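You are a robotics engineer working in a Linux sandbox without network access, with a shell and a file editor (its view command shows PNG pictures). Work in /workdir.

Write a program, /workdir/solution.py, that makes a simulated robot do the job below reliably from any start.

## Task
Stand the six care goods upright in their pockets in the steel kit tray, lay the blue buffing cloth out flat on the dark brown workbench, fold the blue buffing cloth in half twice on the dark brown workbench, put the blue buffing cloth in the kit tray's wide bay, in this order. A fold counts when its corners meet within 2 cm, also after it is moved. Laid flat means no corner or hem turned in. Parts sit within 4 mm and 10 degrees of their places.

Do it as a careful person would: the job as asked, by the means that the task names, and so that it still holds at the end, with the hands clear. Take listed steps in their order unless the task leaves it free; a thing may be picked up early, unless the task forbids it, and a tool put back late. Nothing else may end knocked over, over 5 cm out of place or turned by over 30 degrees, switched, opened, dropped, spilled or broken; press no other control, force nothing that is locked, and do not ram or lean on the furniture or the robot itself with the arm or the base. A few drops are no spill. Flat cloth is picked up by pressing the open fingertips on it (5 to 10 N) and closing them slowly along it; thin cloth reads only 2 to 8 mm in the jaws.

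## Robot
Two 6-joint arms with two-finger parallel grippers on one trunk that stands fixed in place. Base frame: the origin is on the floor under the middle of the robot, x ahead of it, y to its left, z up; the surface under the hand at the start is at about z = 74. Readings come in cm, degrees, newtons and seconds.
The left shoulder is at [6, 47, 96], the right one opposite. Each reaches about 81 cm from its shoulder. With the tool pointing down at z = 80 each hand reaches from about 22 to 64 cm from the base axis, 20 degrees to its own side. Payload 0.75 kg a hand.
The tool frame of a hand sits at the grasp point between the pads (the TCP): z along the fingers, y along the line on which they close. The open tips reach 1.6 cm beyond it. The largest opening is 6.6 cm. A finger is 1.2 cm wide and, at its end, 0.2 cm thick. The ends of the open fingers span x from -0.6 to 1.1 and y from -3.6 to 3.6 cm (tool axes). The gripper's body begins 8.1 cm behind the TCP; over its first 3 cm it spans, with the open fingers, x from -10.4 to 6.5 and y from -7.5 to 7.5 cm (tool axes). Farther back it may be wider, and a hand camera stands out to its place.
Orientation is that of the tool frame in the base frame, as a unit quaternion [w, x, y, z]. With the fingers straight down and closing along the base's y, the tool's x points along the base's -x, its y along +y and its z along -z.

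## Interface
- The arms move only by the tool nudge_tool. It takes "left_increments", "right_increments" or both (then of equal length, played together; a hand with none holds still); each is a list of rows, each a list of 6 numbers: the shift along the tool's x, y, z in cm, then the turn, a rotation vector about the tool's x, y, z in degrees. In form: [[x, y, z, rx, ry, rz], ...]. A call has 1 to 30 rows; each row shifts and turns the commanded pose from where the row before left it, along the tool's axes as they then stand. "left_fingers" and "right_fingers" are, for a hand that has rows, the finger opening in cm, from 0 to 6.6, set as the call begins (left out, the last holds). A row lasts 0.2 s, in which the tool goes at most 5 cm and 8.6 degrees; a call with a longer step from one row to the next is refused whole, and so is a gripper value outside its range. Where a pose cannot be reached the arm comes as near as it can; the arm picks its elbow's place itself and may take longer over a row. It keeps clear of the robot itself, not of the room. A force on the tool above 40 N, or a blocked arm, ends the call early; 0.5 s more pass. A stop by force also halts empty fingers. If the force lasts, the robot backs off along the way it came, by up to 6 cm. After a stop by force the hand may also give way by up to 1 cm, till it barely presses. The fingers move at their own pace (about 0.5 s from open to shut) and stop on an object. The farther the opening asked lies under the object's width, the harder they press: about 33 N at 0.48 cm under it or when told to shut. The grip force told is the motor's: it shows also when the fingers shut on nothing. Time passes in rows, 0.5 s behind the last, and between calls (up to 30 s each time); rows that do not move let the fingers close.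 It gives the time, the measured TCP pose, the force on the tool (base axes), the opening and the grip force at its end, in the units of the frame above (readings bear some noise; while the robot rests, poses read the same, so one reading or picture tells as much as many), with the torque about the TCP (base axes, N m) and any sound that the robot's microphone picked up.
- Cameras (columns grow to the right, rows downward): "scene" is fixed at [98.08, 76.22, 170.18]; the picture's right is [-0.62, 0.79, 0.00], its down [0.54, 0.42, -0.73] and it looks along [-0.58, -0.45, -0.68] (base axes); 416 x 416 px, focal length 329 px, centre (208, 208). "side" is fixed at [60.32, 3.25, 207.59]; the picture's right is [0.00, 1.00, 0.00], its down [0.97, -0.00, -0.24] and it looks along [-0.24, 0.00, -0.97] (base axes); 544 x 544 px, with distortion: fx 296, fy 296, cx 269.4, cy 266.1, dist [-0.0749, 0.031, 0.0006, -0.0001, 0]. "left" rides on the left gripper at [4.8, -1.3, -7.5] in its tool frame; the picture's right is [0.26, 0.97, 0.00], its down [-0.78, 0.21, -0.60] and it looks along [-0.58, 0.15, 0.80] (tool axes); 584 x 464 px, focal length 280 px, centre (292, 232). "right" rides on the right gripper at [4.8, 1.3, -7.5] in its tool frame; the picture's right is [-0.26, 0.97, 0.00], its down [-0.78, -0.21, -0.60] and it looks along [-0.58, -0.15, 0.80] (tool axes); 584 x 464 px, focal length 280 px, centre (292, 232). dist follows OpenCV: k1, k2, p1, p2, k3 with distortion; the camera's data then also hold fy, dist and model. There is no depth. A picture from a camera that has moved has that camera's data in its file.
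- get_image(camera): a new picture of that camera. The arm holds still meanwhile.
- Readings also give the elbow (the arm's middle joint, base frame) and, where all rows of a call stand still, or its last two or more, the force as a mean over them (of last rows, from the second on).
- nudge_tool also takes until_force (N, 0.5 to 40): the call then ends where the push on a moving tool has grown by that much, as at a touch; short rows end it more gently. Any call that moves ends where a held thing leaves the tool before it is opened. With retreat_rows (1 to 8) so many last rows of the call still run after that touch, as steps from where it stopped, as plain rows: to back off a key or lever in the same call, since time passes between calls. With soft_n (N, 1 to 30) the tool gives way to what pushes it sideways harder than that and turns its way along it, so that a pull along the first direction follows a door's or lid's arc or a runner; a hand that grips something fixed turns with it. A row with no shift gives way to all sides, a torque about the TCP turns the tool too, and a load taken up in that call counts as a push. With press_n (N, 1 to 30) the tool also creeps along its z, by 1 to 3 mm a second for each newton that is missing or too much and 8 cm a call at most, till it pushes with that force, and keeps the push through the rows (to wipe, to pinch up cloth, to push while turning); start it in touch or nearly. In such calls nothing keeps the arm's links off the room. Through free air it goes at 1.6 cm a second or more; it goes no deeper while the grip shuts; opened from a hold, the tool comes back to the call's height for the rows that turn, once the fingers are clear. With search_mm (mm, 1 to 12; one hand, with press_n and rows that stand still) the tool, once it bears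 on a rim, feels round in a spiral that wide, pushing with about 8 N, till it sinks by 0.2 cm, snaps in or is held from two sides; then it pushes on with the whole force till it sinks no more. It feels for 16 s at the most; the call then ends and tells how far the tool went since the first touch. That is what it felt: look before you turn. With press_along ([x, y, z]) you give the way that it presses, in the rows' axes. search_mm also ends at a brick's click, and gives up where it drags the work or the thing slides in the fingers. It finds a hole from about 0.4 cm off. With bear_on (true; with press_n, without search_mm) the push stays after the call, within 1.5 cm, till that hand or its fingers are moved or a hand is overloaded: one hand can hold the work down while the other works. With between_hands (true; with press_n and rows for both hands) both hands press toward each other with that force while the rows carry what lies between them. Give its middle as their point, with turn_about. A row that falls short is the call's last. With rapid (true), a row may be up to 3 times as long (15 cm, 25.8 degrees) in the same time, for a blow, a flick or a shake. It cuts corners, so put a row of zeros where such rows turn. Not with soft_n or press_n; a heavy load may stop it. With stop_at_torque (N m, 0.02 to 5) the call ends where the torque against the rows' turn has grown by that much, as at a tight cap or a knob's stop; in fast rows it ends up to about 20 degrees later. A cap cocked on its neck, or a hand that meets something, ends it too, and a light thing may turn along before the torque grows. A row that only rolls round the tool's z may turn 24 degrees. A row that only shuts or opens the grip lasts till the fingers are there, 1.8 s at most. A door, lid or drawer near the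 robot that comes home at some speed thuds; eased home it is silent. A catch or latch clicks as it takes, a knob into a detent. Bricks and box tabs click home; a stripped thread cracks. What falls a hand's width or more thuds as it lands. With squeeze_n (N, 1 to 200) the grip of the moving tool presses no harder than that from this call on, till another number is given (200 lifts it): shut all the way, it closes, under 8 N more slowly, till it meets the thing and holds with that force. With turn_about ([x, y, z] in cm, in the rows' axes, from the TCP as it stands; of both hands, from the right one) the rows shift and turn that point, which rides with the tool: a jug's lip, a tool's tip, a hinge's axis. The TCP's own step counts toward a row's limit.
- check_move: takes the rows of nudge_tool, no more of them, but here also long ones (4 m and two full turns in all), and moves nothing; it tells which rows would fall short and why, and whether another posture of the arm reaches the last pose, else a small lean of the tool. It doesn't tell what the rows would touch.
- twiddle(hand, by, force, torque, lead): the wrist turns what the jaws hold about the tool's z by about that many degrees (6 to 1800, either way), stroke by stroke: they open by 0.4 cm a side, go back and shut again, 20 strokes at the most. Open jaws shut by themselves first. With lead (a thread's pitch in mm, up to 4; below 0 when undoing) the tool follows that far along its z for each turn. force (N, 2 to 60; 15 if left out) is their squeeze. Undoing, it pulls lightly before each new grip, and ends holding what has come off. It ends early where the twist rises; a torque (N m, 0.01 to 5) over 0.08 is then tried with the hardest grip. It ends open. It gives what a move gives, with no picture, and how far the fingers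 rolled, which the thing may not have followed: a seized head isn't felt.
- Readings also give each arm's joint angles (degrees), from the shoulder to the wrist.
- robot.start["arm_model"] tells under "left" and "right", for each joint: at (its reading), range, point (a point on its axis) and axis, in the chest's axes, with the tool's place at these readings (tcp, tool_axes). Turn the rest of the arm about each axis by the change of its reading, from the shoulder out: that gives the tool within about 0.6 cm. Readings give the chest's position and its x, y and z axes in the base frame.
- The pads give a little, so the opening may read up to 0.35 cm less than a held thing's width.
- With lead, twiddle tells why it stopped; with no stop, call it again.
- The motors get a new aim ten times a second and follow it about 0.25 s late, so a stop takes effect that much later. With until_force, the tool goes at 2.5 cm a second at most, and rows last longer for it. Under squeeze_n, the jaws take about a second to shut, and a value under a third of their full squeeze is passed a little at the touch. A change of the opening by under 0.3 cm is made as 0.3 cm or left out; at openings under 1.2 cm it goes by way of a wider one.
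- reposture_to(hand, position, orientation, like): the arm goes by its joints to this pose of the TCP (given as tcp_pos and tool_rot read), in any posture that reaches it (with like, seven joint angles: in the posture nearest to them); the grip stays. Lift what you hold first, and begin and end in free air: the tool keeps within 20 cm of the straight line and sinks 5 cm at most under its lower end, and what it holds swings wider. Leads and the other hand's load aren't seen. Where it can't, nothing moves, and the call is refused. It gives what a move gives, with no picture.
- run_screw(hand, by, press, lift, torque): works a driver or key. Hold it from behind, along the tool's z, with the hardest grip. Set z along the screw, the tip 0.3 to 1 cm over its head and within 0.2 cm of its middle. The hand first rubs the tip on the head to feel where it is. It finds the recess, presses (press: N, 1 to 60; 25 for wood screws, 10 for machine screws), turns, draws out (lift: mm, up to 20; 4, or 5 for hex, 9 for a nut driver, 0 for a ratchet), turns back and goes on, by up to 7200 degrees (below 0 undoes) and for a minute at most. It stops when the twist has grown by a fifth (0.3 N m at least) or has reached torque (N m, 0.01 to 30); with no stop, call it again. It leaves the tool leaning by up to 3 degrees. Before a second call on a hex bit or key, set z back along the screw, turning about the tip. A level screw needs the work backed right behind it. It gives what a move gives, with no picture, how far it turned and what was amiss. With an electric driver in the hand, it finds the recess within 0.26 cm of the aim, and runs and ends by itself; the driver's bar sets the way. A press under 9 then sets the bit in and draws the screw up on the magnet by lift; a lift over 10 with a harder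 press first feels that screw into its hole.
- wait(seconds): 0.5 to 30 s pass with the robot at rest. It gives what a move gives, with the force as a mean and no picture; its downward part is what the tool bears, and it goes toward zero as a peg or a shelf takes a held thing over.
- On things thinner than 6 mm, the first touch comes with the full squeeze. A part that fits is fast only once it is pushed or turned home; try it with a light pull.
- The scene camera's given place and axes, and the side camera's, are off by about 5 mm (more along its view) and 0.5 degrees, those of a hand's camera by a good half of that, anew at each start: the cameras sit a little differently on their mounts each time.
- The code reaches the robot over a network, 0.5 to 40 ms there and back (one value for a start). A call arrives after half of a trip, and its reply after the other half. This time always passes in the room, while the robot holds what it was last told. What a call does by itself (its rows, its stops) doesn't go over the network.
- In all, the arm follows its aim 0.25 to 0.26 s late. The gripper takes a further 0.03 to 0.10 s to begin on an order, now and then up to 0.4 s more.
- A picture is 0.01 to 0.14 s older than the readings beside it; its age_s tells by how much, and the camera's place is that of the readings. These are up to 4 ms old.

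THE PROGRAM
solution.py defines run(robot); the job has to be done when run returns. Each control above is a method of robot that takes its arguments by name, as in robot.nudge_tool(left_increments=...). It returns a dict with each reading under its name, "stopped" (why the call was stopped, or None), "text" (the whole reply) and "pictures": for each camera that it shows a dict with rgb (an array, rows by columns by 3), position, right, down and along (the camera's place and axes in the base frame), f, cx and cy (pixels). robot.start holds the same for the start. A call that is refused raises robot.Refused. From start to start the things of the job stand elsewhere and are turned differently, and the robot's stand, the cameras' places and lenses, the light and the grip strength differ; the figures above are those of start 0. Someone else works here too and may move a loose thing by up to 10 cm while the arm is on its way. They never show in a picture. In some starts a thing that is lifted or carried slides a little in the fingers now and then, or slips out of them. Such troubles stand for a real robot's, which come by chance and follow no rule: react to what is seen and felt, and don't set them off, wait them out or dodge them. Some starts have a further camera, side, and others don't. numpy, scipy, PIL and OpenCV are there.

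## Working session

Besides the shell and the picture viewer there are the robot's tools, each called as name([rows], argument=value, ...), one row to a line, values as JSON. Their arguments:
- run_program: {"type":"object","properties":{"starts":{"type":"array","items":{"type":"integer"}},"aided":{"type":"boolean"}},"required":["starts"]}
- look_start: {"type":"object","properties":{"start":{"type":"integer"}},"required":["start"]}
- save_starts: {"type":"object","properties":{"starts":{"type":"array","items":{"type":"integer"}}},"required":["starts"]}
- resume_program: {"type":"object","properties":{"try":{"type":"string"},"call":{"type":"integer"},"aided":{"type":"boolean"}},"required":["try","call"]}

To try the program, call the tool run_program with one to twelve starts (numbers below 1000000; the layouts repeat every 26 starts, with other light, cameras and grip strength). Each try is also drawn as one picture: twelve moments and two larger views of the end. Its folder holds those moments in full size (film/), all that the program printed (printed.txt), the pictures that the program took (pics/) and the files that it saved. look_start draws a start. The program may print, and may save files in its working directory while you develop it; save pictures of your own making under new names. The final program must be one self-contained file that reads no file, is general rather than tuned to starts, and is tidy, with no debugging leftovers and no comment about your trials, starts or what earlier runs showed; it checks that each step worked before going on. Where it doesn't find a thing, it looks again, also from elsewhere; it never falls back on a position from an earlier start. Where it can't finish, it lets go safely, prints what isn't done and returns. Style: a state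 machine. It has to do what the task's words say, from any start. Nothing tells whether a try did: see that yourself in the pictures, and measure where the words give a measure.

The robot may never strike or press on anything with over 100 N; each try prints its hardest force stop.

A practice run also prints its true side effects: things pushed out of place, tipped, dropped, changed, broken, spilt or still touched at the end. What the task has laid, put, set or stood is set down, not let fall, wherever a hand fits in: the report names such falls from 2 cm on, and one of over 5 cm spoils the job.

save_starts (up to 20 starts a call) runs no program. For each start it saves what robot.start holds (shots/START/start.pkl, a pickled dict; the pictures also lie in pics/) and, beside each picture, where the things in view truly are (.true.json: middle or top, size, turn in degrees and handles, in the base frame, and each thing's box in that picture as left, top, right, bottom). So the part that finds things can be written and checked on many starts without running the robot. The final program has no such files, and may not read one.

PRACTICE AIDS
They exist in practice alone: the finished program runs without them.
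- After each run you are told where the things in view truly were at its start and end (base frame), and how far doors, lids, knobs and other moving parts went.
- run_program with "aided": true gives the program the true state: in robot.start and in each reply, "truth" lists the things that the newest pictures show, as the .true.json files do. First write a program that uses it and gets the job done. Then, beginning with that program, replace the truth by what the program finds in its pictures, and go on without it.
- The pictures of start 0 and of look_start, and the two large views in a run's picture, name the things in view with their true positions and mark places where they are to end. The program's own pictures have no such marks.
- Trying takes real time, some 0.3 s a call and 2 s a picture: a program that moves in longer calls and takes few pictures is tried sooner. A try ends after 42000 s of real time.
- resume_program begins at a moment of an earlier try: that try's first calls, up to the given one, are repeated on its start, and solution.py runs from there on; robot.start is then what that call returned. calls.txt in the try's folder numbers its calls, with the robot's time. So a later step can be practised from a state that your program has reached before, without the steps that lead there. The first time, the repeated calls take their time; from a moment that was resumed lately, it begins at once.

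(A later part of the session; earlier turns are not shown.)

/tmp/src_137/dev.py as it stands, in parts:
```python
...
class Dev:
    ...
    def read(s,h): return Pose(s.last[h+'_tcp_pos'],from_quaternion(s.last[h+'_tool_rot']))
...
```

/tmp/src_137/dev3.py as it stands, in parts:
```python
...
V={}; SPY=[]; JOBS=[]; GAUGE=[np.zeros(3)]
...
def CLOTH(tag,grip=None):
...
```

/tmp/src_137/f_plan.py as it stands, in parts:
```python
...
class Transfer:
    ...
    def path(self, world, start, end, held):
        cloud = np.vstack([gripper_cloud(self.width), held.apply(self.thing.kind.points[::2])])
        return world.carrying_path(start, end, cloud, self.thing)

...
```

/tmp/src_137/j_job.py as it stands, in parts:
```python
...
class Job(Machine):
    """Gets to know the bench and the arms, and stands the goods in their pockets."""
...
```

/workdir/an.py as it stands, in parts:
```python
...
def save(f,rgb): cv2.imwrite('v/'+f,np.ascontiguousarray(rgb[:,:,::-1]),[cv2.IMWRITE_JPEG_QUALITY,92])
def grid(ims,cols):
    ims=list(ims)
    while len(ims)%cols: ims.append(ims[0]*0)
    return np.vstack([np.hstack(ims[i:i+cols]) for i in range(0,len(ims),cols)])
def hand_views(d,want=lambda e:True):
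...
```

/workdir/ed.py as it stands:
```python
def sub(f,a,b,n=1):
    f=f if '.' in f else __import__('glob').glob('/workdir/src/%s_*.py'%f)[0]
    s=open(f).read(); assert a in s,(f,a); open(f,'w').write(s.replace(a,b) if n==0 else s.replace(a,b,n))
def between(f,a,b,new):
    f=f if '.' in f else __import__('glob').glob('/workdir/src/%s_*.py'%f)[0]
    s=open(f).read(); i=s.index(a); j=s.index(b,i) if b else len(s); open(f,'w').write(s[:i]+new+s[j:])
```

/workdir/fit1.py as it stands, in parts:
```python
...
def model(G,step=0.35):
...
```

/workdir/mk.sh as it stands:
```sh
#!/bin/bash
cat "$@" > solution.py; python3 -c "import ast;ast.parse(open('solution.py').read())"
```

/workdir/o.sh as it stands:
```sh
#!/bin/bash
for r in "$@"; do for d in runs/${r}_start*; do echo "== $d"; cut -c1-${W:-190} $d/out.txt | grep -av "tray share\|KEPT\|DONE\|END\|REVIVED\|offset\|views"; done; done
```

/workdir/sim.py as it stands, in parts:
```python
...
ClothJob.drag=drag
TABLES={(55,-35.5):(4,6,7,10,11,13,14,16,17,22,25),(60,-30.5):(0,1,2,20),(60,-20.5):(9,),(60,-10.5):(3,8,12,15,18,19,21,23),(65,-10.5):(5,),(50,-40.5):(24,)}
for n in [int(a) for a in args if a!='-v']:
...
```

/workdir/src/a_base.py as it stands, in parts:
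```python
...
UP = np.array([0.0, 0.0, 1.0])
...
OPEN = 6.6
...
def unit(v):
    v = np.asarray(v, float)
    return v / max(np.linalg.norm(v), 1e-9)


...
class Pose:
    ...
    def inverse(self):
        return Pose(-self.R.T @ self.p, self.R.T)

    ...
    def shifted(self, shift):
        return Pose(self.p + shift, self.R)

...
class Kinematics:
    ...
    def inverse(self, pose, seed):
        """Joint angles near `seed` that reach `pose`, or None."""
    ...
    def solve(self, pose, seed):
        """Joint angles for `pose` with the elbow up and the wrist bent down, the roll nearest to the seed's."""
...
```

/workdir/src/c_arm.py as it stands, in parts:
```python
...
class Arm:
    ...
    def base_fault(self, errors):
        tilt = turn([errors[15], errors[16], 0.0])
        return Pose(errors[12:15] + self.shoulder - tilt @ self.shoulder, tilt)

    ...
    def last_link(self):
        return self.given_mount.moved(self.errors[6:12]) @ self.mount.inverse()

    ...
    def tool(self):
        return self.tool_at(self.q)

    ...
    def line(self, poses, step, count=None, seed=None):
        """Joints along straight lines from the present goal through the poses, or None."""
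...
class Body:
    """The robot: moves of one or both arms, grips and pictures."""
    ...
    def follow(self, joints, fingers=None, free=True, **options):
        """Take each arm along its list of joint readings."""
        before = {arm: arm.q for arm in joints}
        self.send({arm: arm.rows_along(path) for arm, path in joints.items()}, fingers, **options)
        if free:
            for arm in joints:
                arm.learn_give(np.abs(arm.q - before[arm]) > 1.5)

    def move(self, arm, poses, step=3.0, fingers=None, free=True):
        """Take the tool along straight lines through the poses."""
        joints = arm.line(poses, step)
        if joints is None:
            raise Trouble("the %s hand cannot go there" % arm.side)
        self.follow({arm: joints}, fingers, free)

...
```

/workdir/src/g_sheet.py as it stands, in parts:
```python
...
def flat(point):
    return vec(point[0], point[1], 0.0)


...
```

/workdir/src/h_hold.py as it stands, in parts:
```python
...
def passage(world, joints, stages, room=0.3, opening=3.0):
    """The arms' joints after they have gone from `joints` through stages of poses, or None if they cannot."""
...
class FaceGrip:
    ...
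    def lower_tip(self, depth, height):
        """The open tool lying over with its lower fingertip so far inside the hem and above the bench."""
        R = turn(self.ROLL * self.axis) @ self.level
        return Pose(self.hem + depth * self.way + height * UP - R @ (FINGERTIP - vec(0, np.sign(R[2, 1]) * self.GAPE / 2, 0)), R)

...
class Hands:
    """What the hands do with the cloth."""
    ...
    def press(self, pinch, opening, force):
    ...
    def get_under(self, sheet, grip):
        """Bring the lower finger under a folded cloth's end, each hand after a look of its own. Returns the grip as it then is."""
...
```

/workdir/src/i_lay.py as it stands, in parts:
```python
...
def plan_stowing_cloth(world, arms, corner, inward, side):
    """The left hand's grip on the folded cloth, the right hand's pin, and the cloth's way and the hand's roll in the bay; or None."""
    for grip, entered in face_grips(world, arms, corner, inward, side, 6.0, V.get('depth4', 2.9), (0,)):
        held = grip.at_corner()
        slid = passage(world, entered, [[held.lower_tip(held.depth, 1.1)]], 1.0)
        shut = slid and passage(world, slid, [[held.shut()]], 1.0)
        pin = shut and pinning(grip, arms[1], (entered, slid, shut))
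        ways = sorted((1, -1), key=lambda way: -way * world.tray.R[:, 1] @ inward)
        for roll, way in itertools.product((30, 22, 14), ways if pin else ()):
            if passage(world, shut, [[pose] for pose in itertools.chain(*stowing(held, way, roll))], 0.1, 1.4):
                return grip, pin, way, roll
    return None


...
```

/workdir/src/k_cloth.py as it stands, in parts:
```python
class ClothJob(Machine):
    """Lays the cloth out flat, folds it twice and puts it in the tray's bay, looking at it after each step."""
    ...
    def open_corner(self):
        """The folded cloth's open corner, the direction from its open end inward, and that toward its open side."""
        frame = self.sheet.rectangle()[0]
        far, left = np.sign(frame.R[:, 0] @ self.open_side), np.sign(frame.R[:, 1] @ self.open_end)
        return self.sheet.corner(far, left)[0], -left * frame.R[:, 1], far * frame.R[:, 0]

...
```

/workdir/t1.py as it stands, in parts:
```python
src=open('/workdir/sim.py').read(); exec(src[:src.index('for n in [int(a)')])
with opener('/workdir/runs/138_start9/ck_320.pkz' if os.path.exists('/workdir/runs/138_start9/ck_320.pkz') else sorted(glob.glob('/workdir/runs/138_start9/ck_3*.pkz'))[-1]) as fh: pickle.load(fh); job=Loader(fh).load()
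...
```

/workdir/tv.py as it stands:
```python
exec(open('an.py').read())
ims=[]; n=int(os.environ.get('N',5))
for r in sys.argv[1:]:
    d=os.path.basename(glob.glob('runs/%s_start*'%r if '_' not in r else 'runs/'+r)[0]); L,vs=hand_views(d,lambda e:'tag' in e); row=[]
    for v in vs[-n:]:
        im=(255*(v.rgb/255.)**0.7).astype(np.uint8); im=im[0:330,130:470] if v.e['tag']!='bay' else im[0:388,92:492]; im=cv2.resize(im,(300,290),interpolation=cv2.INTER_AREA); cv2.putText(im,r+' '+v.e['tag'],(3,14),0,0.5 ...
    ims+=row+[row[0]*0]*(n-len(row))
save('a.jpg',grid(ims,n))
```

```bash
cd /workdir; (timeout 280 python3 -u sim.py 5 14 > /tmp/a.txt 2>&1 & timeout 280 python3 -u sim.py 17 24 > /tmp/b.txt 2>&1; wait); cat /tmp/a.txt /tmp/b.txt | sed 's/array//g; s/  */ /g' | cut -c1-200
```

```text
== layout 5 tray [43.8 53. ] -93 table [ 65. -10.5]
PULL [([39.06, 23.4 , 74. ])] left [44.5 14. ] 90 1 spin -14 cost 0.6
 plan [44.6 34.6] [44.6 -8.4] [(([44.6 , 30.35]), 0, 0.0), (([44.6 , -3.65]), 0, 9.0)] lay [46. 0.5] 0 1 hang 22.0 cost 0.1
 plan [57.74 24.2 ] [34.63 -6.23] [(([55.24, 20.45]), -37, 0.0), (([37.63, -3.73]), 143, 0.0)] lay [47.5 0.5] 0 -1 hang 26.0 cost 2.2
 plan [62.2 19.8] [ 62.2 -18.6] [(([61.2, 16.3]), 0, 19.0), (([ 61.2, -15.1]), 0, 26.0)] lay [46. 0.5] 0 1 hang 26.0 cost 1.6
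TROUBLE cramped [46. 0.6 74. ]
 why {'room right plate': 12, 'room right rags': 200, 'joints right': 56, 'joints left': 356}
 plan [60.55 19.8 ] [ 60.6 -18.55] [(([59.55, 16.3 ]), 0, 15.0), (([ 59.6 , -15.05]), 0, 22.0)] lay [46. -7.] 0 1 hang 26.0 cost 1.9
TROUBLE cramped [46. -7. 74.]
 why {'room right plate': 12, 'room right rags': 312, 'joints right': 64, 'joints left': 336}
END [] {'spread': 6, 'pull': 1, 'first fold': 2} calls 163 sim 316 cpu 42
== layout 14 tray [35.7 24.8] 74 table [ 55. -35.5]
PULL [([27.02, -8.6 , 74. ])] right [ 37. -19.] 96 1 spin -33 cost 0.3
 plan [34.8 1.4] [ 39.2 -41. ] [(([35.3 , -2.85]), 6, 4.0), (([ 38.95, -36.25]), 6, 0.0)] lay [ 37. -17.5] 0 1 hang 22.0 cost 9.0
 why {'room right bin': 7, 'joints left': 3}
 plan [48.42 6.38] [ 25.6 -24.04] [(([45.42, 2.38]), -59, 7.0), (([ 29.35, -22.29]), -14, 0.0)] lay [ 43. -14.5] 24 -1 hang 26.0 cost 3.5
TROUBLE cramped [ 42.96 -14.52 74. ]
TROUBLE cramped [ 42.96 -14.52 74. ]
PULL [([ 64. , -26.12, 74. ])] right [ 34. -22.] 90 -1 spin -68 cost 0.6
 plan [34. 0.4] [ 34. -42.8] [(([34. , -4.35]), 0, 7.0), (([ 34. , -38.3]), 0, 0.0)] lay [ 37. -22.] 0 1 hang 22.0 cost 9.6
 why {'room right bin': 5, 'joints left': 4, 'room left t': 1}
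END [] {'spread': 6, 'pull': 2} calls 143 sim 262 cpu 11
== layout 17 tray [36.3 13.6] 91 table [ 55. -35.5]
PULL [([ 27.83, -12.63, 74. ])] right [ 34. -23.5] 90 1 spin -83 cost 0.8
 plan [34. -2.8] [ 34. -45.8] [(([33. , -6.8]), -22, 11.0), (([ 34. , -41.05]), 0, 0.0)] lay [ 38.5 -25. ] 0 -1 hang 22.0 cost 17.6
 why {'joints left': 3, 'room left t': 2, 'room left foam': 2, 'room left plate': 2}
TROUBLE cramped [ 38.4 -25. 74. ]
 plan [27.2 -1.2] [ 27.2 -48.8] [(([27.7 , -5.45]), 0, 0.0), (([ 27.7, -44.3]), 0, 0.0)] lay [ 38.5 -25. ] 0 -1 hang 22.0 cost 19.6
 why {'room left t': 4, 'joints left': 2, 'room left walls': 1, 'room left plate': 1, 'room right plate': 1, 'room left foam': 1}
TROUBLE cramped [ 38.4 -25. 74. ]
 plan [27.2 -1.2] [ 27.2 -48.8] [(([27.7 , -5.45]), 0, 0.0), (([ 27.7, -44.3]), 0, 0.0)] lay [ 38.5 -25. ] 0 -1 hang 22.0 cost 21.6
 why {'room left walls': 2, 'room left foam': 1, 'room left t': 3, 'room left plate': 1, 'room right plate': 1, 'joints left': 3}
TROUBLE cramped [ 38.4 -25. 74. ]
TROUBLE cramped [ 38.4 -25. 74. ]
 why {'room left walls': 4, 'room left foam': 9, 'room left t': 34, 'room left plate': 11, 'room right plate': 27, 'joints left': 11}
PULL [([ 50. , -31.78, 74. ])] right [ 34. -31.] 90 -1 spin -68 cost 1.8
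END [] {'spread': 6, 'pull': 2} calls 141 sim 263 cpu 24
== layout 24 tray [32.7 21.2] 94 table [ 50. -40.5]
PULL [([34.48, -8.6 , 74. ])] right [ 34. -19.] 90 1 spin -2 cost 0.0
 plan [34. 1.6] [ 34. -41.4] [(([34. , -2.65]), 0, 0.0), (([ 34. , -36.65]), 180, 0.0)] lay [ 38.5 -20.5] 0 1 hang 22.0 cost 13.4
 why {'room right bin': 36, 'joints left': 12, 'room right plate': 24, 'room left t': 1}
 plan [49.84 3.36] [ 27.03 -27.23] [(([46.84, -0.39]), -59, 15.0), (([ 30.03, -24.73]), -37, 0.0)] lay [ 41.5 -13. ] 6 -1 hang 26.0 cost 2.0
TROUBLE cramped [ 41.58 -12.99 74. ]
TROUBLE cramped [ 41.58 -12.99 74. ]
 why {'room right bin': 78, 'room right plate': 32, 'room left t': 4}
PULL [([54. , 7.58, 74. ])] left [58. 8.] 60 1 spin 9 cost 5.7
TROUBLE cramped [59.66 7.01 74. ]
 why {'room right bin': 22, 'joints left': 34, 'room right plate': 12, 'room left plate': 4, 'joints right': 24}
PULL [([68.18, 26. , 74. ])] left [56.5 8. ] 54 1 spin -10 cost 6.9
END [] {'spread': 6, 'pull': 3} calls 143 sim 289 cpu 44
```

```bash
cd /workdir && cat > /tmp/dbg.py <<'E'
s=open('/workdir/sim.py').read().replace("TABLES={","""_mv=Body.move
def mv(self,arm,poses,*a,**k):
    try: return _mv(self,arm,poses,*a,**k)
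    except Trouble:
        print(''.join(traceback.format_stack()[-3:-1])); q=arm.goal; print(q)
        for p in poses:
            l=arm.line([p],1.0,seed=q); print(p.p,None if l is None else l[-1], arm.model.solve(arm.base_fault(arm.errors).inverse() @ p @ arm.last_link().inverse(),q))
            if l: q=l[-1]
        raise SystemExit
Body.move=mv
TABLES={""")
exec(s)
E
python3 /tmp/dbg.py 9 | tail -16 | cut -c1-200
```

```text
PULL [array([30.4 ,  4.17, 74.  ])] left [56.5  8. ] 54 -1 spin 73 cost 5.1
  why {'joints left': 2}
 plan [69.8 26. ] [44.2 -8.8] [(array([66.8 , 22.25]), -36, 25.0), (array([45.95, -5.05]), -14, 11.0)] lay [ 41.5 -10. ] 0 1 hang 22.0 cost 1.3
  why {'room right bin': 1}
 plan [30.   -3.22] [ 53.14 -33.6 ] [(array([33.75, -4.97]), 240, 9.0), (array([ 50.64, -29.85]), 37, 0.0)] lay [41.5 -5.5] 0 -1 hang 26.0 cost 1.8
 plan [56.17 13.8 ] [ 56.2  -24.57] [(array([55.17, 10.3 ]), 0, 15.0), (array([ 55.2 , -21.07]), 0, 10.0)] lay [41.5 -5.5] 0 1 hang 26.0 cost 3.0
FOLD1 [(array([41.5, 12. ]), -90, 0.0), (array([ 41.5, -22.8]), 90, 0.0)] lay [ 35.5 -23.5] 0 -1 cost 6.1
FOLD2 [ 42.8 -42.8] [42.8 -4. ] -90 0 0.0
STOW [42.8 -4. ] 90 left 12.0 pin 0.0 way [-1, 30] chi -1.0
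  File "/workdir/src/dev3.py", line 112, in drive
    try: state=state()
  File "/workdir/src/k_cloth.py", line 230, in stow
    body.move(arm, [grip.lower_tip(grip.depth, height)], 0.6, free=False)

[ 49.63  53.75  83.16 102.23  34.35 -41.12]
[40.76 -7.16 77.2 ] None [ 42.44  70.25  45.91  67.8   63.04 -16.43]
```

```bash
cd /workdir && python3 - <<'E'
from ed import *
sub('i','''        slid = passage(world, entered, [[held.lower_tip(held.depth, 1.1)]], 1.0)
''','''        astray = held.shifted(1.2 * unit(flat(corner - arms[0].shoulder)))
        slid = passage(world, entered, [[astray.lower_tip(held.depth, 0.0)], [held.lower_tip(held.depth, 1.1)]], 1.0)
''')
E
echo "x=1" > variants.txt; ./mk.sh src/[a-k]_*.py src/dev3.py; python3 -u sim.py 9 | tail -4 | cut -c1-200
```

```text
  why {'room right rags': 2, 'joints right': 2}
STOW [40.83 -4.93] 90 left 12.0 pin 0.0 way [-1, 30] chi -1.0
  why {'joints left': 1}
END ['flat', 'first fold', 'second fold', 'bay'] {'spread': 4, 'pull': 1, 'first fold': 1, 'second fold': 1, 'stow': 1} calls 197 sim 392 cpu 11
```

resume_program(try="125_start9", call=290, aided=true)

```text
start 9: the program ran to its end; ended at 667 s after 69 calls; force stops 0; side effects: none; picture: runs/156_start9/film.png
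truly, at the start (base frame, cm): steel kit tray middle [37.7, 30.6, 75.4], turned -90.0 degrees; polish bottle middle [58.1, 51.8, 78.4], turned -51.0 degrees; wax jar middle [66.2, 19.2, 76.0], turned 170.0 degrees; buffing bar middle [59.6, 37.8, 77.1], turned -96.0 degrees; buffing bar middle [75.8, 47.4, 77.1], turned 123.0 degrees; scouring block middle [58.9, 43.6, 76.3], turned 135.0 degrees; hand brush middle [54.4, 17.9, 76.5], turned -58.0 degrees; blue buffing cloth middle [44.3, -0.5, 76.3], its own corners [[46.8, -5.8, 74.1], [55.5, -4.8, 74.1], [48.4, -5.9, 78.7], [31.8, 4.2, 74.1]], 21% lying open; dark brown workbench top [60.0, -20.5, 74.0], turned -90.0 degrees; kit tray's wide bay top [37.7, 27.1, 74.4], turned -90.0 degrees; sleeve nut middle [88.9, 34.0, 93.5], turned -90.0 degrees; washer middle [89.9, 34.0, 93.0], turned -90.0 degrees
truly, at the end (base frame, cm): steel kit tray middle [37.7, 30.6, 75.4], turned -90.0 degrees; polish bottle middle [58.1, 51.8, 78.4], turned -51.0 degrees; wax jar middle [66.2, 19.2, 76.0], turned 170.0 degrees; buffing bar middle [59.6, 37.8, 77.1], turned -96.0 degrees; buffing bar middle [75.8, 47.4, 77.1], turned 123.0 degrees; scouring block middle [58.9, 43.6, 76.3], turned 135.0 degrees; hand brush middle [54.4, 17.9, 76.5], turned -58.0 degrees; blue buffing cloth middle [38.9, 26.3, 74.8], its own corners [[45.3, 19.2, 74.5], [48.1, 19.4, 74.7], [48.8, 19.2, 74.7], [47.7, 19.5, 75.1]], 26% lying open; dark brown workbench top [60.0, -20.5, 74.0], turned -90.0 degrees; kit tray's wide bay top [37.7, 27.1, 74.4], turned -90.0 degrees
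```

```bash
cd /workdir && ./o.sh 156 | grep -v shape; N=8 python3 tv.py 156; python3 - <<'E'
import cv2,numpy as np
a=cv2.imread('/workdir/v/a.jpg'); cv2.imwrite('/workdir/v/a.jpg',np.vstack([a[:,:1200],a[:,1200:]]))
E
```

```text
== runs/156_start9
[290 546s] VARIANT x=1
[290 546s] FOLD2 [ 45.07 -44.38] [41.08 -4.44] -90 0 0.0
[296 555s]   pressed right lean 0.0 [-0.1  0.1  0.2] F 11.5
[302 564s] TRUE arch in [39.4 38.5 -0.9 -0.2] side [7.1 7.1 6.1 5.5] z [0.1 0.3 0.4 0.4] top 76.1 max 40.3
[303 566s]   touch [-1.52  0.26] [-9.1 -5.3 21. ]
[304 568s]   slid [0.43 0.39] [ 1.  -1.3 -1.1]
[305 569s]   in [1.9  1.09]
[307 570s] TRUE shut 0.20 in [39.4 38.5 -0.7 -0. ] side [7.1 7.1 7.5 6.2] z [0.1 0.3 0.6 0.8] top 76.5 max 40.1
[311 580s] TRUE free in [39.7 39.1 40.1 38.8] side [7.2 7.4 7.8 7. ] z [0.1 0.2 0.3 0.6] top 75.8 max 1.6
[316 586s] TRUE decide open 0.27 top 75.8 [[40.9, -4.5, 0.1], [41.2, -5.1, 0.2], [41.5, -4.0, 0.3], [40.8, -5.4, 0.6]] gaps [0.6 0.7 0.8 1.  1.1 1.6] level 1.6
[316 586s] VERDICT stow
[319 594s] STOW [41.76 -3.96] 90 left 11.0 pin 0.0 way [-1, 30] chi -1.0000000000000002
[324 602s]   pressed left lean 12.0 [ 0.2 -0.2  0.4] F 7.9
[330 610s] TRUE arch in [ 0.3  0.9 -0.1  1.1] side [5.5 5.8 6.2 5.4] z [0.1 0.2 0.4 0.6] top 76.3 max 1.4
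[331 612s]   touch [-0.96  0.29] [-5.4 12.7 13.3]
[332 614s]   slid [1.54 0.32] [-2.   5.   5.3]
[333 616s]   in [3.05 0.9 ]
[336 622s]   pressed right lean 0.0 [-0.1 -0.   0.3] F 9.9
[339 626s] TRUE shut 0.44 in [4.  2.1 1.4 2.2] side [1.  0.8 1.  0.7] z [1.7 3.5 4.5 3.8] top 78.5 max 3.8
[345 643s]   opening 0.42
[346 643s] TRUE hang x [-2.4 -3.3 -3.3 -3.5] y [-14.6 -13.4 -13.  -13.6] z [32.9 35.2 36.3 35.3] top 110.7 max 3.9
[349 652s]   why {'joints left': 1}
[352 655s] TRUE FINAL x [7.9 7.7 7.9 7.6] y [ 7.6 10.4 11.1 10. ] z [0.1 0.3 0.3 0.7] top 76.7 max 3.5
[359 666s] real 300.60489535331726
```

View /workdir/v/a.jpg

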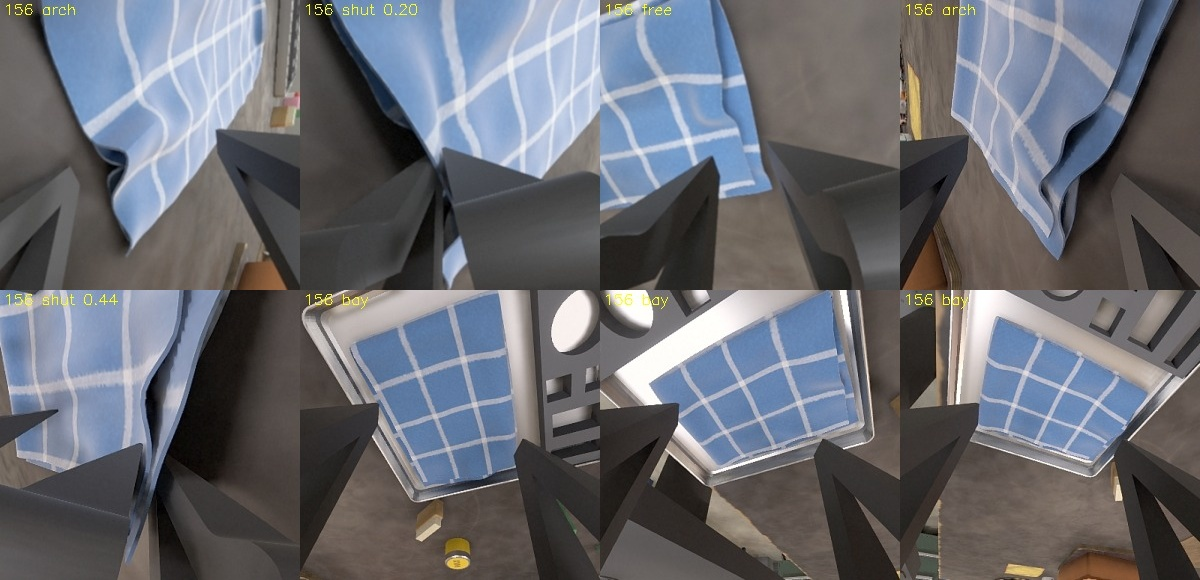

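```bash
cd /workdir; cat > av.py <<'E'
exec(open('an.py').read())
ims=[]
for r in sys.argv[1:]:
    d=os.path.basename(glob.glob('runs/%s_start*'%r if '_' not in r else 'runs/'+r)[0]); L,vs=hand_views(d,lambda e:'tag' in e and e['side']=='left' and e['tag']!='bay'); row=[]
    for v in vs[-4:]:
        im=(255*(v.rgb/255.)**0.6).astype(np.uint8); im=im[60:330,170:440]; im=cv2.resize(im,(300,300),interpolation=cv2.INTER_CUBIC); cv2.putText(im,r+' '+v.e['tag'],(3,14),0,0.5,(255,255,0),1); row.append(im)
    ims+=row+[row[0]*0]*(4-len(row))
save('a.jpg',grid(ims,4))
E
python3 av.py 151 152 156; ./o.sh 151 152 | grep -a "TRUE\|pressed\|slid\|  in"
```

```text
[330 606s]   pressed left lean 13.0 [-0.  -0.3  0.4] F 8.4
[336 615s] TRUE arch in [-0.2  0.3 -0.5  0.9] side [3.8 4.  4.9 4.2] z [0.1 0.2 0.3 0.6] top 76.5 max 1.6
[338 618s]   slid [1.52 0.34] [-1.7  3.1  2.5]
[339 620s]   in [3.1  0.97]
[340 620s] TRUE in in [ 0.2  0.4 -0.2  1.1] side [3.2 3.6 4.8 4.2] z [1.4 1.  1.7 1.5] top 77.3 max 1.6
[344 627s]   pressed right lean 0.0 [-0.1  0.   0.3] F 8.0
[346 630s] TRUE in slid in [0.6 0.8 0.4 1.3] side [4.7 4.6 5.3 4.7] z [2.3 2.4 3.2 2.7] top 77.2 max 1.2
[348 631s] TRUE shut 0.36 in [1.1 1.3 0.9 1.8] side [-1.5 -1.7 -1.  -1.3] z [3.  3.  3.9 3.2] top 77.9 max 1.2
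[354 641s] TRUE hang x [36.3 36.6 35.9 36.9] y [0.4 0.2 0.5 0.5] z [31.  30.9 31.9 31.3] top 106.3 max 1.3
[362 653s] TRUE down x [4.4 4.1 4.6 4.5] y [9.6 9.5 9.6 9. ] z [3.7 3.5 4.6 3.8] top 79.0 max 1.2
[367 660s] TRUE FINAL x [5.2 4.7 5.2 5.1] y [11.7 11.5 11.8 10.7] z [0.7 0.8 1.2 1.1] top 77.0 max 1.1
[331 606s]   pressed left lean 13.0 [-0.1 -0.1  0.3] F 8.6
[337 615s] TRUE arch in [-0.   0.6 -0.1  1.2] side [3.9 4.2 5.1 4.6] z [0.1 0.2 0.3 0.6] top 76.3 max 1.5
[339 619s]   slid [1.58 0.35] [-1.1  6.8  4. ]
[340 620s]   in [2.99 1.  ]
[341 620s] TRUE in in [1.1 1.6 0.6 2. ] side [2.5 2.9 4.2 4. ] z [1.2 0.7 0.8 0.9] top 77.7 max 1.8
[344 627s]   pressed right lean 0.0 [-0.1  0.   0.3] F 9.6
[346 630s] TRUE in slid in [2.4 1.8 1.3 2.6] side [5.4 4.8 6.1 5.7] z [2.1 2.3 2.9 2.5] top 76.9 max 1.5
[348 631s] TRUE shut 0.40 in [2.7 1.9 1.6 2.6] side [-0.5 -1.2  0.  -0.2] z [2.3 2.7 3.6 3. ] top 77.6 max 1.8
[354 641s] TRUE hang x [37.7 37.  36.3 37.4] y [2.  1.1 1.8 1.9] z [31.1 31.2 32.4 31.8] top 106.8 max 1.9
[362 654s] TRUE down x [5.9 4.9 6.  5.9] y [8.5 9.1 9.  8.4] z [2.9 3.4 4.4 3.5] top 78.8 max 1.6
[367 660s] TRUE FINAL x [6.5 5.9 6.8 6.6] y [10.6 11.1 11.5 10.1] z [0.1 0.2 0.3 0.6] top 75.9 max 1.4
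```

View /workdir/v/a.jpg

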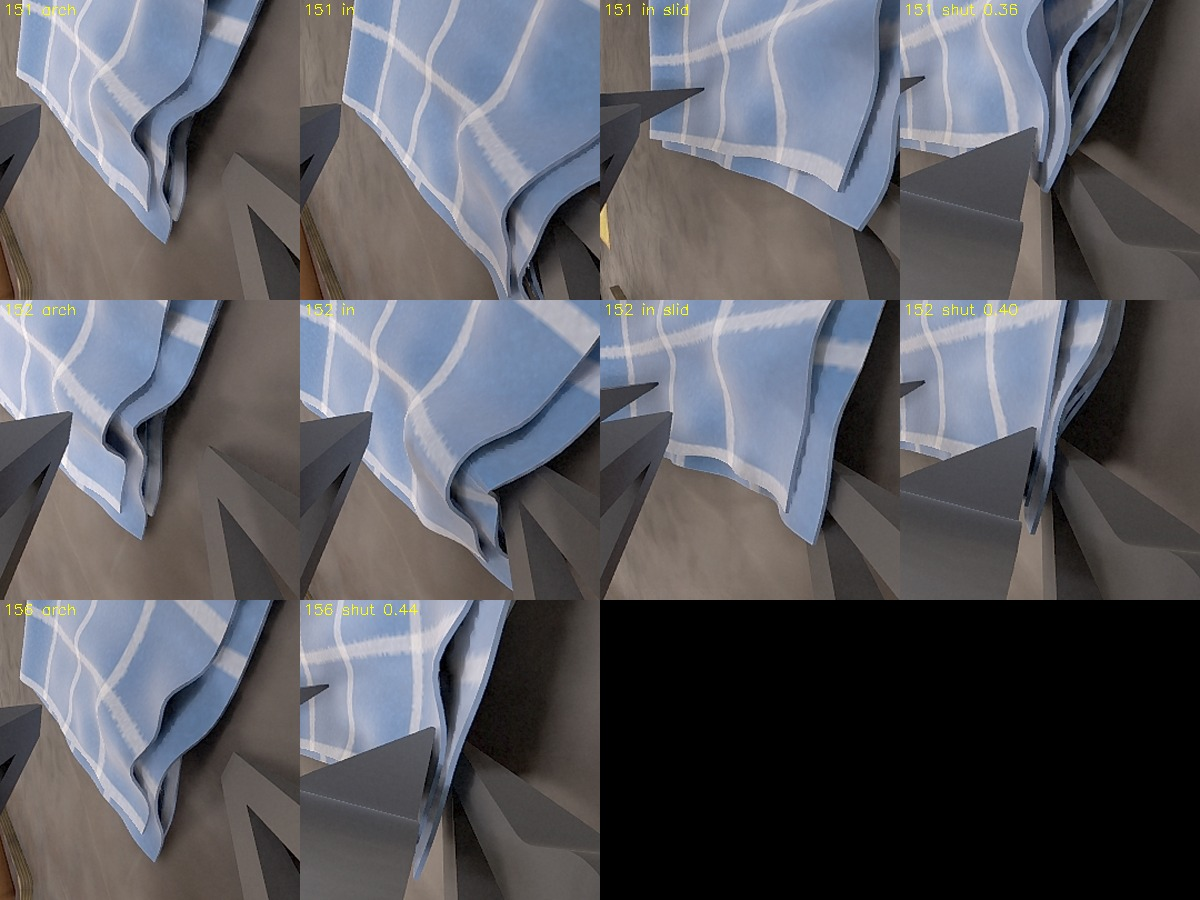

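```bash
cd /workdir && cat > exp/r1.py <<'E'
def arch(self, grip):
    body, arm = self.body, grip.stroker
    stroke=grip.stroke.shifted(V.get('deep',0.0)*grip.way)
    for start,end in V.get('strokes',((6.6,3.3),)):
        self.press(stroke, start, V.get('F',5.5))
        body.follow({arm: [arm.goal] * 2}, end, free=False, squeeze_n=V.get('sq',200))
        CLOTH('stroked',grip)
        body.move(arm, [stroke.tool.shifted(1.3 * UP)], 1.0, end + V.get('ease',0.5), free=False)
        body.move(arm, [stroke.tool.shifted(3.5 * UP)], 1.5, OPEN, free=False)
Hands.arch=arch
def lab(self):
    body,hands,arm=self.body,self.hands,self.left
    grip,pin,*placing=plan_stowing_cloth(self.world,self.arms,*self.open_corner())
    grip=hands.get_under(self.sheet,dataclasses.replace(grip,inset=V.get('inset',6.0))); CLOTH('in',grip)
    if V.get('only',1): return None
lab.__name__='stow'; ClothJob.stow=lab
Job.finish=lambda s:None
E
cat > variants.txt <<'E'
depth4=2.1
depth4=2.1,deep=0.9
depth4=2.1,deep=0.5,strokes=((6.6,2.7),),ease=0.0
depth4=2.1,deep=0.5,strokes=((6.6,3.6),(5.6,3.2)),ease=0.0
E
./mk.sh src/[a-k]_*.py src/dev3.py exp/r1.py; grep -a KEPT runs/156_start9/out.txt
```

```text
[290 546s] KEPT fold_again
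[316 586s] KEPT stow
```

resume_program(try="156_start9", call=316, aided=true)

```text
start 9: the program ran to its end; ended at 616 s after 17 calls; force stops 0; side effects: ck cloth is still touched; picture: runs/157_start9/film.png
truly, at the start (base frame, cm): steel kit tray middle [37.7, 30.6, 75.4], turned -90.0 degrees; polish bottle middle [58.1, 51.8, 78.4], turned -51.0 degrees; wax jar middle [66.2, 19.2, 76.0], turned 170.0 degrees; buffing bar middle [59.6, 37.8, 77.1], turned -96.0 degrees; buffing bar middle [75.8, 47.4, 77.1], turned 123.0 degrees; scouring block middle [58.9, 43.6, 76.3], turned 135.0 degrees; hand brush middle [54.4, 17.9, 76.5], turned -58.0 degrees; blue buffing cloth middle [44.3, -0.5, 76.3], its own corners [[46.8, -5.8, 74.1], [55.5, -4.8, 74.1], [48.4, -5.9, 78.7], [31.8, 4.2, 74.1]], 21% lying open; dark brown workbench top [60.0, -20.5, 74.0], turned -90.0 degrees; kit tray's wide bay top [37.7, 27.1, 74.4], turned -90.0 degrees; sleeve nut middle [88.9, 34.0, 93.5], turned -90.0 degrees; washer middle [89.9, 34.0, 93.0], turned -90.0 degrees
truly, at the end (base frame, cm): steel kit tray middle [37.7, 30.6, 75.4], turned -90.0 degrees; polish bottle middle [58.1, 51.8, 78.4], turned -51.0 degrees; wax jar middle [66.2, 19.2, 76.0], turned 170.0 degrees; buffing bar middle [59.6, 37.8, 77.1], turned -96.0 degrees; buffing bar middle [75.8, 47.4, 77.1], turned 123.0 degrees; scouring block middle [58.9, 43.6, 76.3], turned 135.0 degrees; hand brush middle [54.4, 17.9, 76.5], turned -58.0 degrees; blue buffing cloth middle [35.2, -14.4, 74.5], its own corners [[39.9, -4.5, 74.1], [40.7, -4.9, 74.2], [41.1, -3.8, 74.6], [40.6, -5.1, 74.9]], 26% lying open; dark brown workbench top [60.0, -20.5, 74.0], turned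 -90.0 degrees; kit tray's wide bay top [37.7, 27.1, 74.4], turned -90.0 degrees; washer middle [70.8, -24.7, 76.0], turned -90.0 degrees; sleeve nut middle [72.8, -22.5, 76.3], turned 36.0 degrees; sleeve nut middle [74.6, -21.7, 76.4], turned -83.0 degrees; washer middle [73.0, -26.3, 76.8], turned -90.0 degrees; wide washer middle [72.2, -29.5, 76.6], turned -88.0 degrees; wide washer middle [75.7, -23.0, 76.0], turned 131.0 degrees
```

resume_program(try="156_start9", call=316, aided=true)

```text
start 9: the program ran to its end; ended at 615 s after 16 calls; force stops 0; side effects: ck cloth is still touched; picture: runs/158_start9/film.png
truly, at the start (base frame, cm): steel kit tray middle [37.7, 30.6, 75.4], turned -90.0 degrees; polish bottle middle [58.1, 51.8, 78.4], turned -51.0 degrees; wax jar middle [66.2, 19.2, 76.0], turned 170.0 degrees; buffing bar middle [59.6, 37.8, 77.1], turned -96.0 degrees; buffing bar middle [75.8, 47.4, 77.1], turned 123.0 degrees; scouring block middle [58.9, 43.6, 76.3], turned 135.0 degrees; hand brush middle [54.4, 17.9, 76.5], turned -58.0 degrees; blue buffing cloth middle [44.3, -0.5, 76.3], its own corners [[46.8, -5.8, 74.1], [55.5, -4.8, 74.1], [48.4, -5.9, 78.7], [31.8, 4.2, 74.1]], 21% lying open; dark brown workbench top [60.0, -20.5, 74.0], turned -90.0 degrees; kit tray's wide bay top [37.7, 27.1, 74.4], turned -90.0 degrees; sleeve nut middle [88.9, 34.0, 93.5], turned -90.0 degrees; washer middle [89.9, 34.0, 93.0], turned -90.0 degrees
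truly, at the end (base frame, cm): steel kit tray middle [37.7, 30.6, 75.4], turned -90.0 degrees; polish bottle middle [58.1, 51.8, 78.4], turned -51.0 degrees; wax jar middle [66.2, 19.2, 76.0], turned 170.0 degrees; buffing bar middle [59.6, 37.8, 77.1], turned -96.0 degrees; buffing bar middle [75.8, 47.4, 77.1], turned 123.0 degrees; scouring block middle [58.9, 43.6, 76.3], turned 135.0 degrees; hand brush middle [54.4, 17.9, 76.5], turned -58.0 degrees; blue buffing cloth middle [35.3, -14.5, 74.6], its own corners [[40.1, -4.4, 74.1], [40.9, -5.0, 74.2], [41.3, -3.9, 74.8], [40.6, -5.2, 75.0]], 26% lying open; dark brown workbench top [60.0, -20.5, 74.0], turned -90.0 degrees; kit tray's wide bay top [37.7, 27.1, 74.4], turned -90.0 degrees; washer middle [70.8, -24.7, 76.0], turned -90.0 degrees; sleeve nut middle [72.8, -22.5, 76.3], turned 36.0 degrees; sleeve nut middle [74.6, -21.7, 76.4], turned -83.0 degrees; washer middle [73.0, -26.3, 76.8], turned -90.0 degrees; wide washer middle [72.2, -29.5, 76.6], turned -88.0 degrees; wide washer middle [75.7, -23.0, 76.0], turned 131.0 degrees
```

resume_program(try="156_start9", call=316, aided=true)

```text
start 9: the program ran to its end; ended at 616 s after 16 calls; force stops 0; side effects: ck cloth is still touched; picture: runs/159_start9/film.png
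truly, at the start (base frame, cm): steel kit tray middle [37.7, 30.6, 75.4], turned -90.0 degrees; polish bottle middle [58.1, 51.8, 78.4], turned -51.0 degrees; wax jar middle [66.2, 19.2, 76.0], turned 170.0 degrees; buffing bar middle [59.6, 37.8, 77.1], turned -96.0 degrees; buffing bar middle [75.8, 47.4, 77.1], turned 123.0 degrees; scouring block middle [58.9, 43.6, 76.3], turned 135.0 degrees; hand brush middle [54.4, 17.9, 76.5], turned -58.0 degrees; blue buffing cloth middle [44.3, -0.5, 76.3], its own corners [[46.8, -5.8, 74.1], [55.5, -4.8, 74.1], [48.4, -5.9, 78.7], [31.8, 4.2, 74.1]], 21% lying open; dark brown workbench top [60.0, -20.5, 74.0], turned -90.0 degrees; kit tray's wide bay top [37.7, 27.1, 74.4], turned -90.0 degrees; sleeve nut middle [88.9, 34.0, 93.5], turned -90.0 degrees; washer middle [89.9, 34.0, 93.0], turned -90.0 degrees
truly, at the end (base frame, cm): steel kit tray middle [37.7, 30.6, 75.4], turned -90.0 degrees; polish bottle middle [58.1, 51.8, 78.4], turned -51.0 degrees; wax jar middle [66.2, 19.2, 76.0], turned 170.0 degrees; buffing bar middle [59.6, 37.8, 77.1], turned -96.0 degrees; buffing bar middle [75.8, 47.4, 77.1], turned 123.0 degrees; scouring block middle [58.9, 43.6, 76.3], turned 135.0 degrees; hand brush middle [54.4, 17.9, 76.5], turned -58.0 degrees; blue buffing cloth middle [35.3, -14.4, 74.6], its own corners [[40.0, -4.4, 74.1], [40.8, -5.0, 74.2], [41.0, -3.9, 75.0], [40.5, -5.1, 75.1]], 26% lying open; dark brown workbench top [60.0, -20.5, 74.0], turned -90.0 degrees; kit tray's wide bay top [37.7, 27.1, 74.4], turned -90.0 degrees; washer middle [70.8, -24.7, 76.0], turned -90.0 degrees; sleeve nut middle [72.8, -22.5, 76.3], turned 36.0 degrees; sleeve nut middle [74.6, -21.7, 76.4], turned -83.0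 degrees; washer middle [73.0, -26.3, 76.8], turned -90.0 degrees; wide washer middle [72.2, -29.5, 76.6], turned -88.0 degrees; wide washer middle [75.7, -23.0, 76.0], turned 131.0 degrees
```

resume_program(try="156_start9", call=316, aided=true)

```text
start 9: the program ran to its end; ended at 621 s after 22 calls; force stops 0; side effects: ck cloth is still touched; picture: runs/160_start9/film.png
truly, at the start (base frame, cm): steel kit tray middle [37.7, 30.6, 75.4], turned -90.0 degrees; polish bottle middle [58.1, 51.8, 78.4], turned -51.0 degrees; wax jar middle [66.2, 19.2, 76.0], turned 170.0 degrees; buffing bar middle [59.6, 37.8, 77.1], turned -96.0 degrees; buffing bar middle [75.8, 47.4, 77.1], turned 123.0 degrees; scouring block middle [58.9, 43.6, 76.3], turned 135.0 degrees; hand brush middle [54.4, 17.9, 76.5], turned -58.0 degrees; blue buffing cloth middle [44.3, -0.5, 76.3], its own corners [[46.8, -5.8, 74.1], [55.5, -4.8, 74.1], [48.4, -5.9, 78.7], [31.8, 4.2, 74.1]], 21% lying open; dark brown workbench top [60.0, -20.5, 74.0], turned -90.0 degrees; kit tray's wide bay top [37.7, 27.1, 74.4], turned -90.0 degrees; sleeve nut middle [88.9, 34.0, 93.5], turned -90.0 degrees; washer middle [89.9, 34.0, 93.0], turned -90.0 degrees
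truly, at the end (base frame, cm): steel kit tray middle [37.7, 30.6, 75.4], turned -90.0 degrees; polish bottle middle [58.1, 51.8, 78.4], turned -51.0 degrees; wax jar middle [66.2, 19.2, 76.0], turned 170.0 degrees; buffing bar middle [59.6, 37.8, 77.1], turned -96.0 degrees; buffing bar middle [75.8, 47.4, 77.1], turned 123.0 degrees; scouring block middle [58.9, 43.6, 76.3], turned 135.0 degrees; hand brush middle [54.4, 17.9, 76.5], turned -58.0 degrees; blue buffing cloth middle [35.5, -14.3, 74.6], its own corners [[39.5, -4.8, 74.1], [40.3, -5.1, 74.1], [41.1, -4.0, 74.1], [41.0, -5.2, 74.5]], 26% lying open; dark brown workbench top [60.0, -20.5, 74.0], turned -90.0 degrees; kit tray's wide bay top [37.7, 27.1, 74.4], turned -90.0 degrees; washer middle [70.8, -24.7, 76.0], turned -90.0 degrees; sleeve nut middle [72.8, -22.5, 76.3], turned 36.0 degrees; sleeve nut middle [74.6, -21.7, 76.4], turned -83.0 degrees; washer middle [73.0, -26.3, 76.8], turned -90.0 degrees; wide washer middle [72.2, -29.5, 76.6], turned -88.0 degrees; wide washer middle [75.7, -23.0, 76.0], turned 131.0 degrees
```

```bash
cd /workdir && ./o.sh 157 158 159 160| grep -v "shape\|why\|touch\|slid"; python3 av.py 157 158 159 160
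```

```text
== runs/157_start9
[316 586s] VARIANT depth4=2.1
[322 602s]   pressed left lean 12.0 [ 0.2 -0.1  0.3] F 10.1
[324 604s] TRUE stroked in [ 0.4  0.9 -0.1  1.4] side [3.4 3.6 3.8 3.2] z [0.1 0.2 0.5 0.6] top 77.0 max 1.6
[329 611s] TRUE arch in [ 0.4  1.  -0.1  1.1] side [5.1 5.3 5.7 4.9] z [0.1 0.2 0.3 0.6] top 76.7 max 1.5
[332 616s]   in [2.21 0.81]
[333 616s] TRUE in in [ 0.5  1.  -0.1  1.1] side [4.3 5.  5.5 4.9] z [0.1 0.2 0.6 0.9] top 77.1 max 1.5
[333 616s] real 108.52273464202881
== runs/158_start9
[316 586s] VARIANT depth4=2.1,deep=0.9
[321 602s]   pressed left lean 14.0 [0.2 0.1 0.3] F 10.0
[323 603s] TRUE stroked in [0.5 1.2 0.2 1.5] side [3.6 3.7 4.  3.3] z [0.1 0.2 0.8 0.6] top 77.1 max 1.5
[328 610s] TRUE arch in [0.4 1.2 0.2 1.3] side [5.5 5.7 6.2 5.1] z [0.1 0.2 0.4 0.6] top 76.5 max 1.6
[331 615s]   in [2.22 0.85]
[332 615s] TRUE in in [0.4 1.1 0.  1.3] side [4.5 5.2 5.8 4.9] z [0.1 0.2 0.8 1. ] top 77.2 max 1.5
[332 615s] real 38.504695892333984
== runs/159_start9
[316 586s] VARIANT depth4=2.1,deep=0.5,strokes=((6.6,2.7),),ease=0.0
[321 601s]   pressed left lean 13.0 [0.  0.  0.4] F 10.5
[323 603s] TRUE stroked in [0.4 1.  0.1 1.4] side [3.4 3.5 3.8 3. ] z [0.1 0.3 0.6 0.5] top 77.0 max 1.6
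[328 611s] TRUE arch in [0.5 1.2 0.1 1.2] side [5.9 5.9 6.1 5. ] z [0.1 0.2 0.5 0.6] top 76.8 max 1.6
[331 616s]   in [2.27 0.88]
[332 616s] TRUE in in [0.4 1.1 0.  1.2] side [4.4 5.1 5.5 4.8] z [0.1 0.2 1.  1.1] top 77.4 max 1.4
[332 616s] real 39.04645276069641
== runs/160_start9
[316 586s] VARIANT depth4=2.1,deep=0.5,strokes=((6.6,3.6),(5.6,3.2)),ease=0.0
[321 601s]   pressed left lean 13.0 [ 0.1 -0.   0.4] F 10.1
[323 602s] TRUE stroked in [ 0.4  1.  -0.1  1.3] side [3.6 3.8 4.3 3.5] z [0.1 0.2 0.5 0.5] top 76.8 max 1.5
[327 607s]   pressed left lean 13.0 [ 0.1 -0.   0.4] F 8.9
[329 608s] TRUE stroked in [ 0.3  0.9 -0.   1.1] side [4.  4.4 4.6 4.2] z [0.1 0.4 0.9 0.7] top 76.5 max 1.2
[334 616s] TRUE arch in [ 0.3  0.9 -0.   1.1] side [5.1 5.4 5.9 4.8] z [0.1 0.2 0.7 0.7] top 76.7 max 1.5
[337 621s]   in [2.24 0.85]
[338 621s] TRUE in in [0.8 1.2 0.1 1.3] side [3.9 4.6 5.5 5.3] z [0.1 0.1 0.1 0.5] top 77.3 max 1.8
[338 621s] real 50.13378429412842
```

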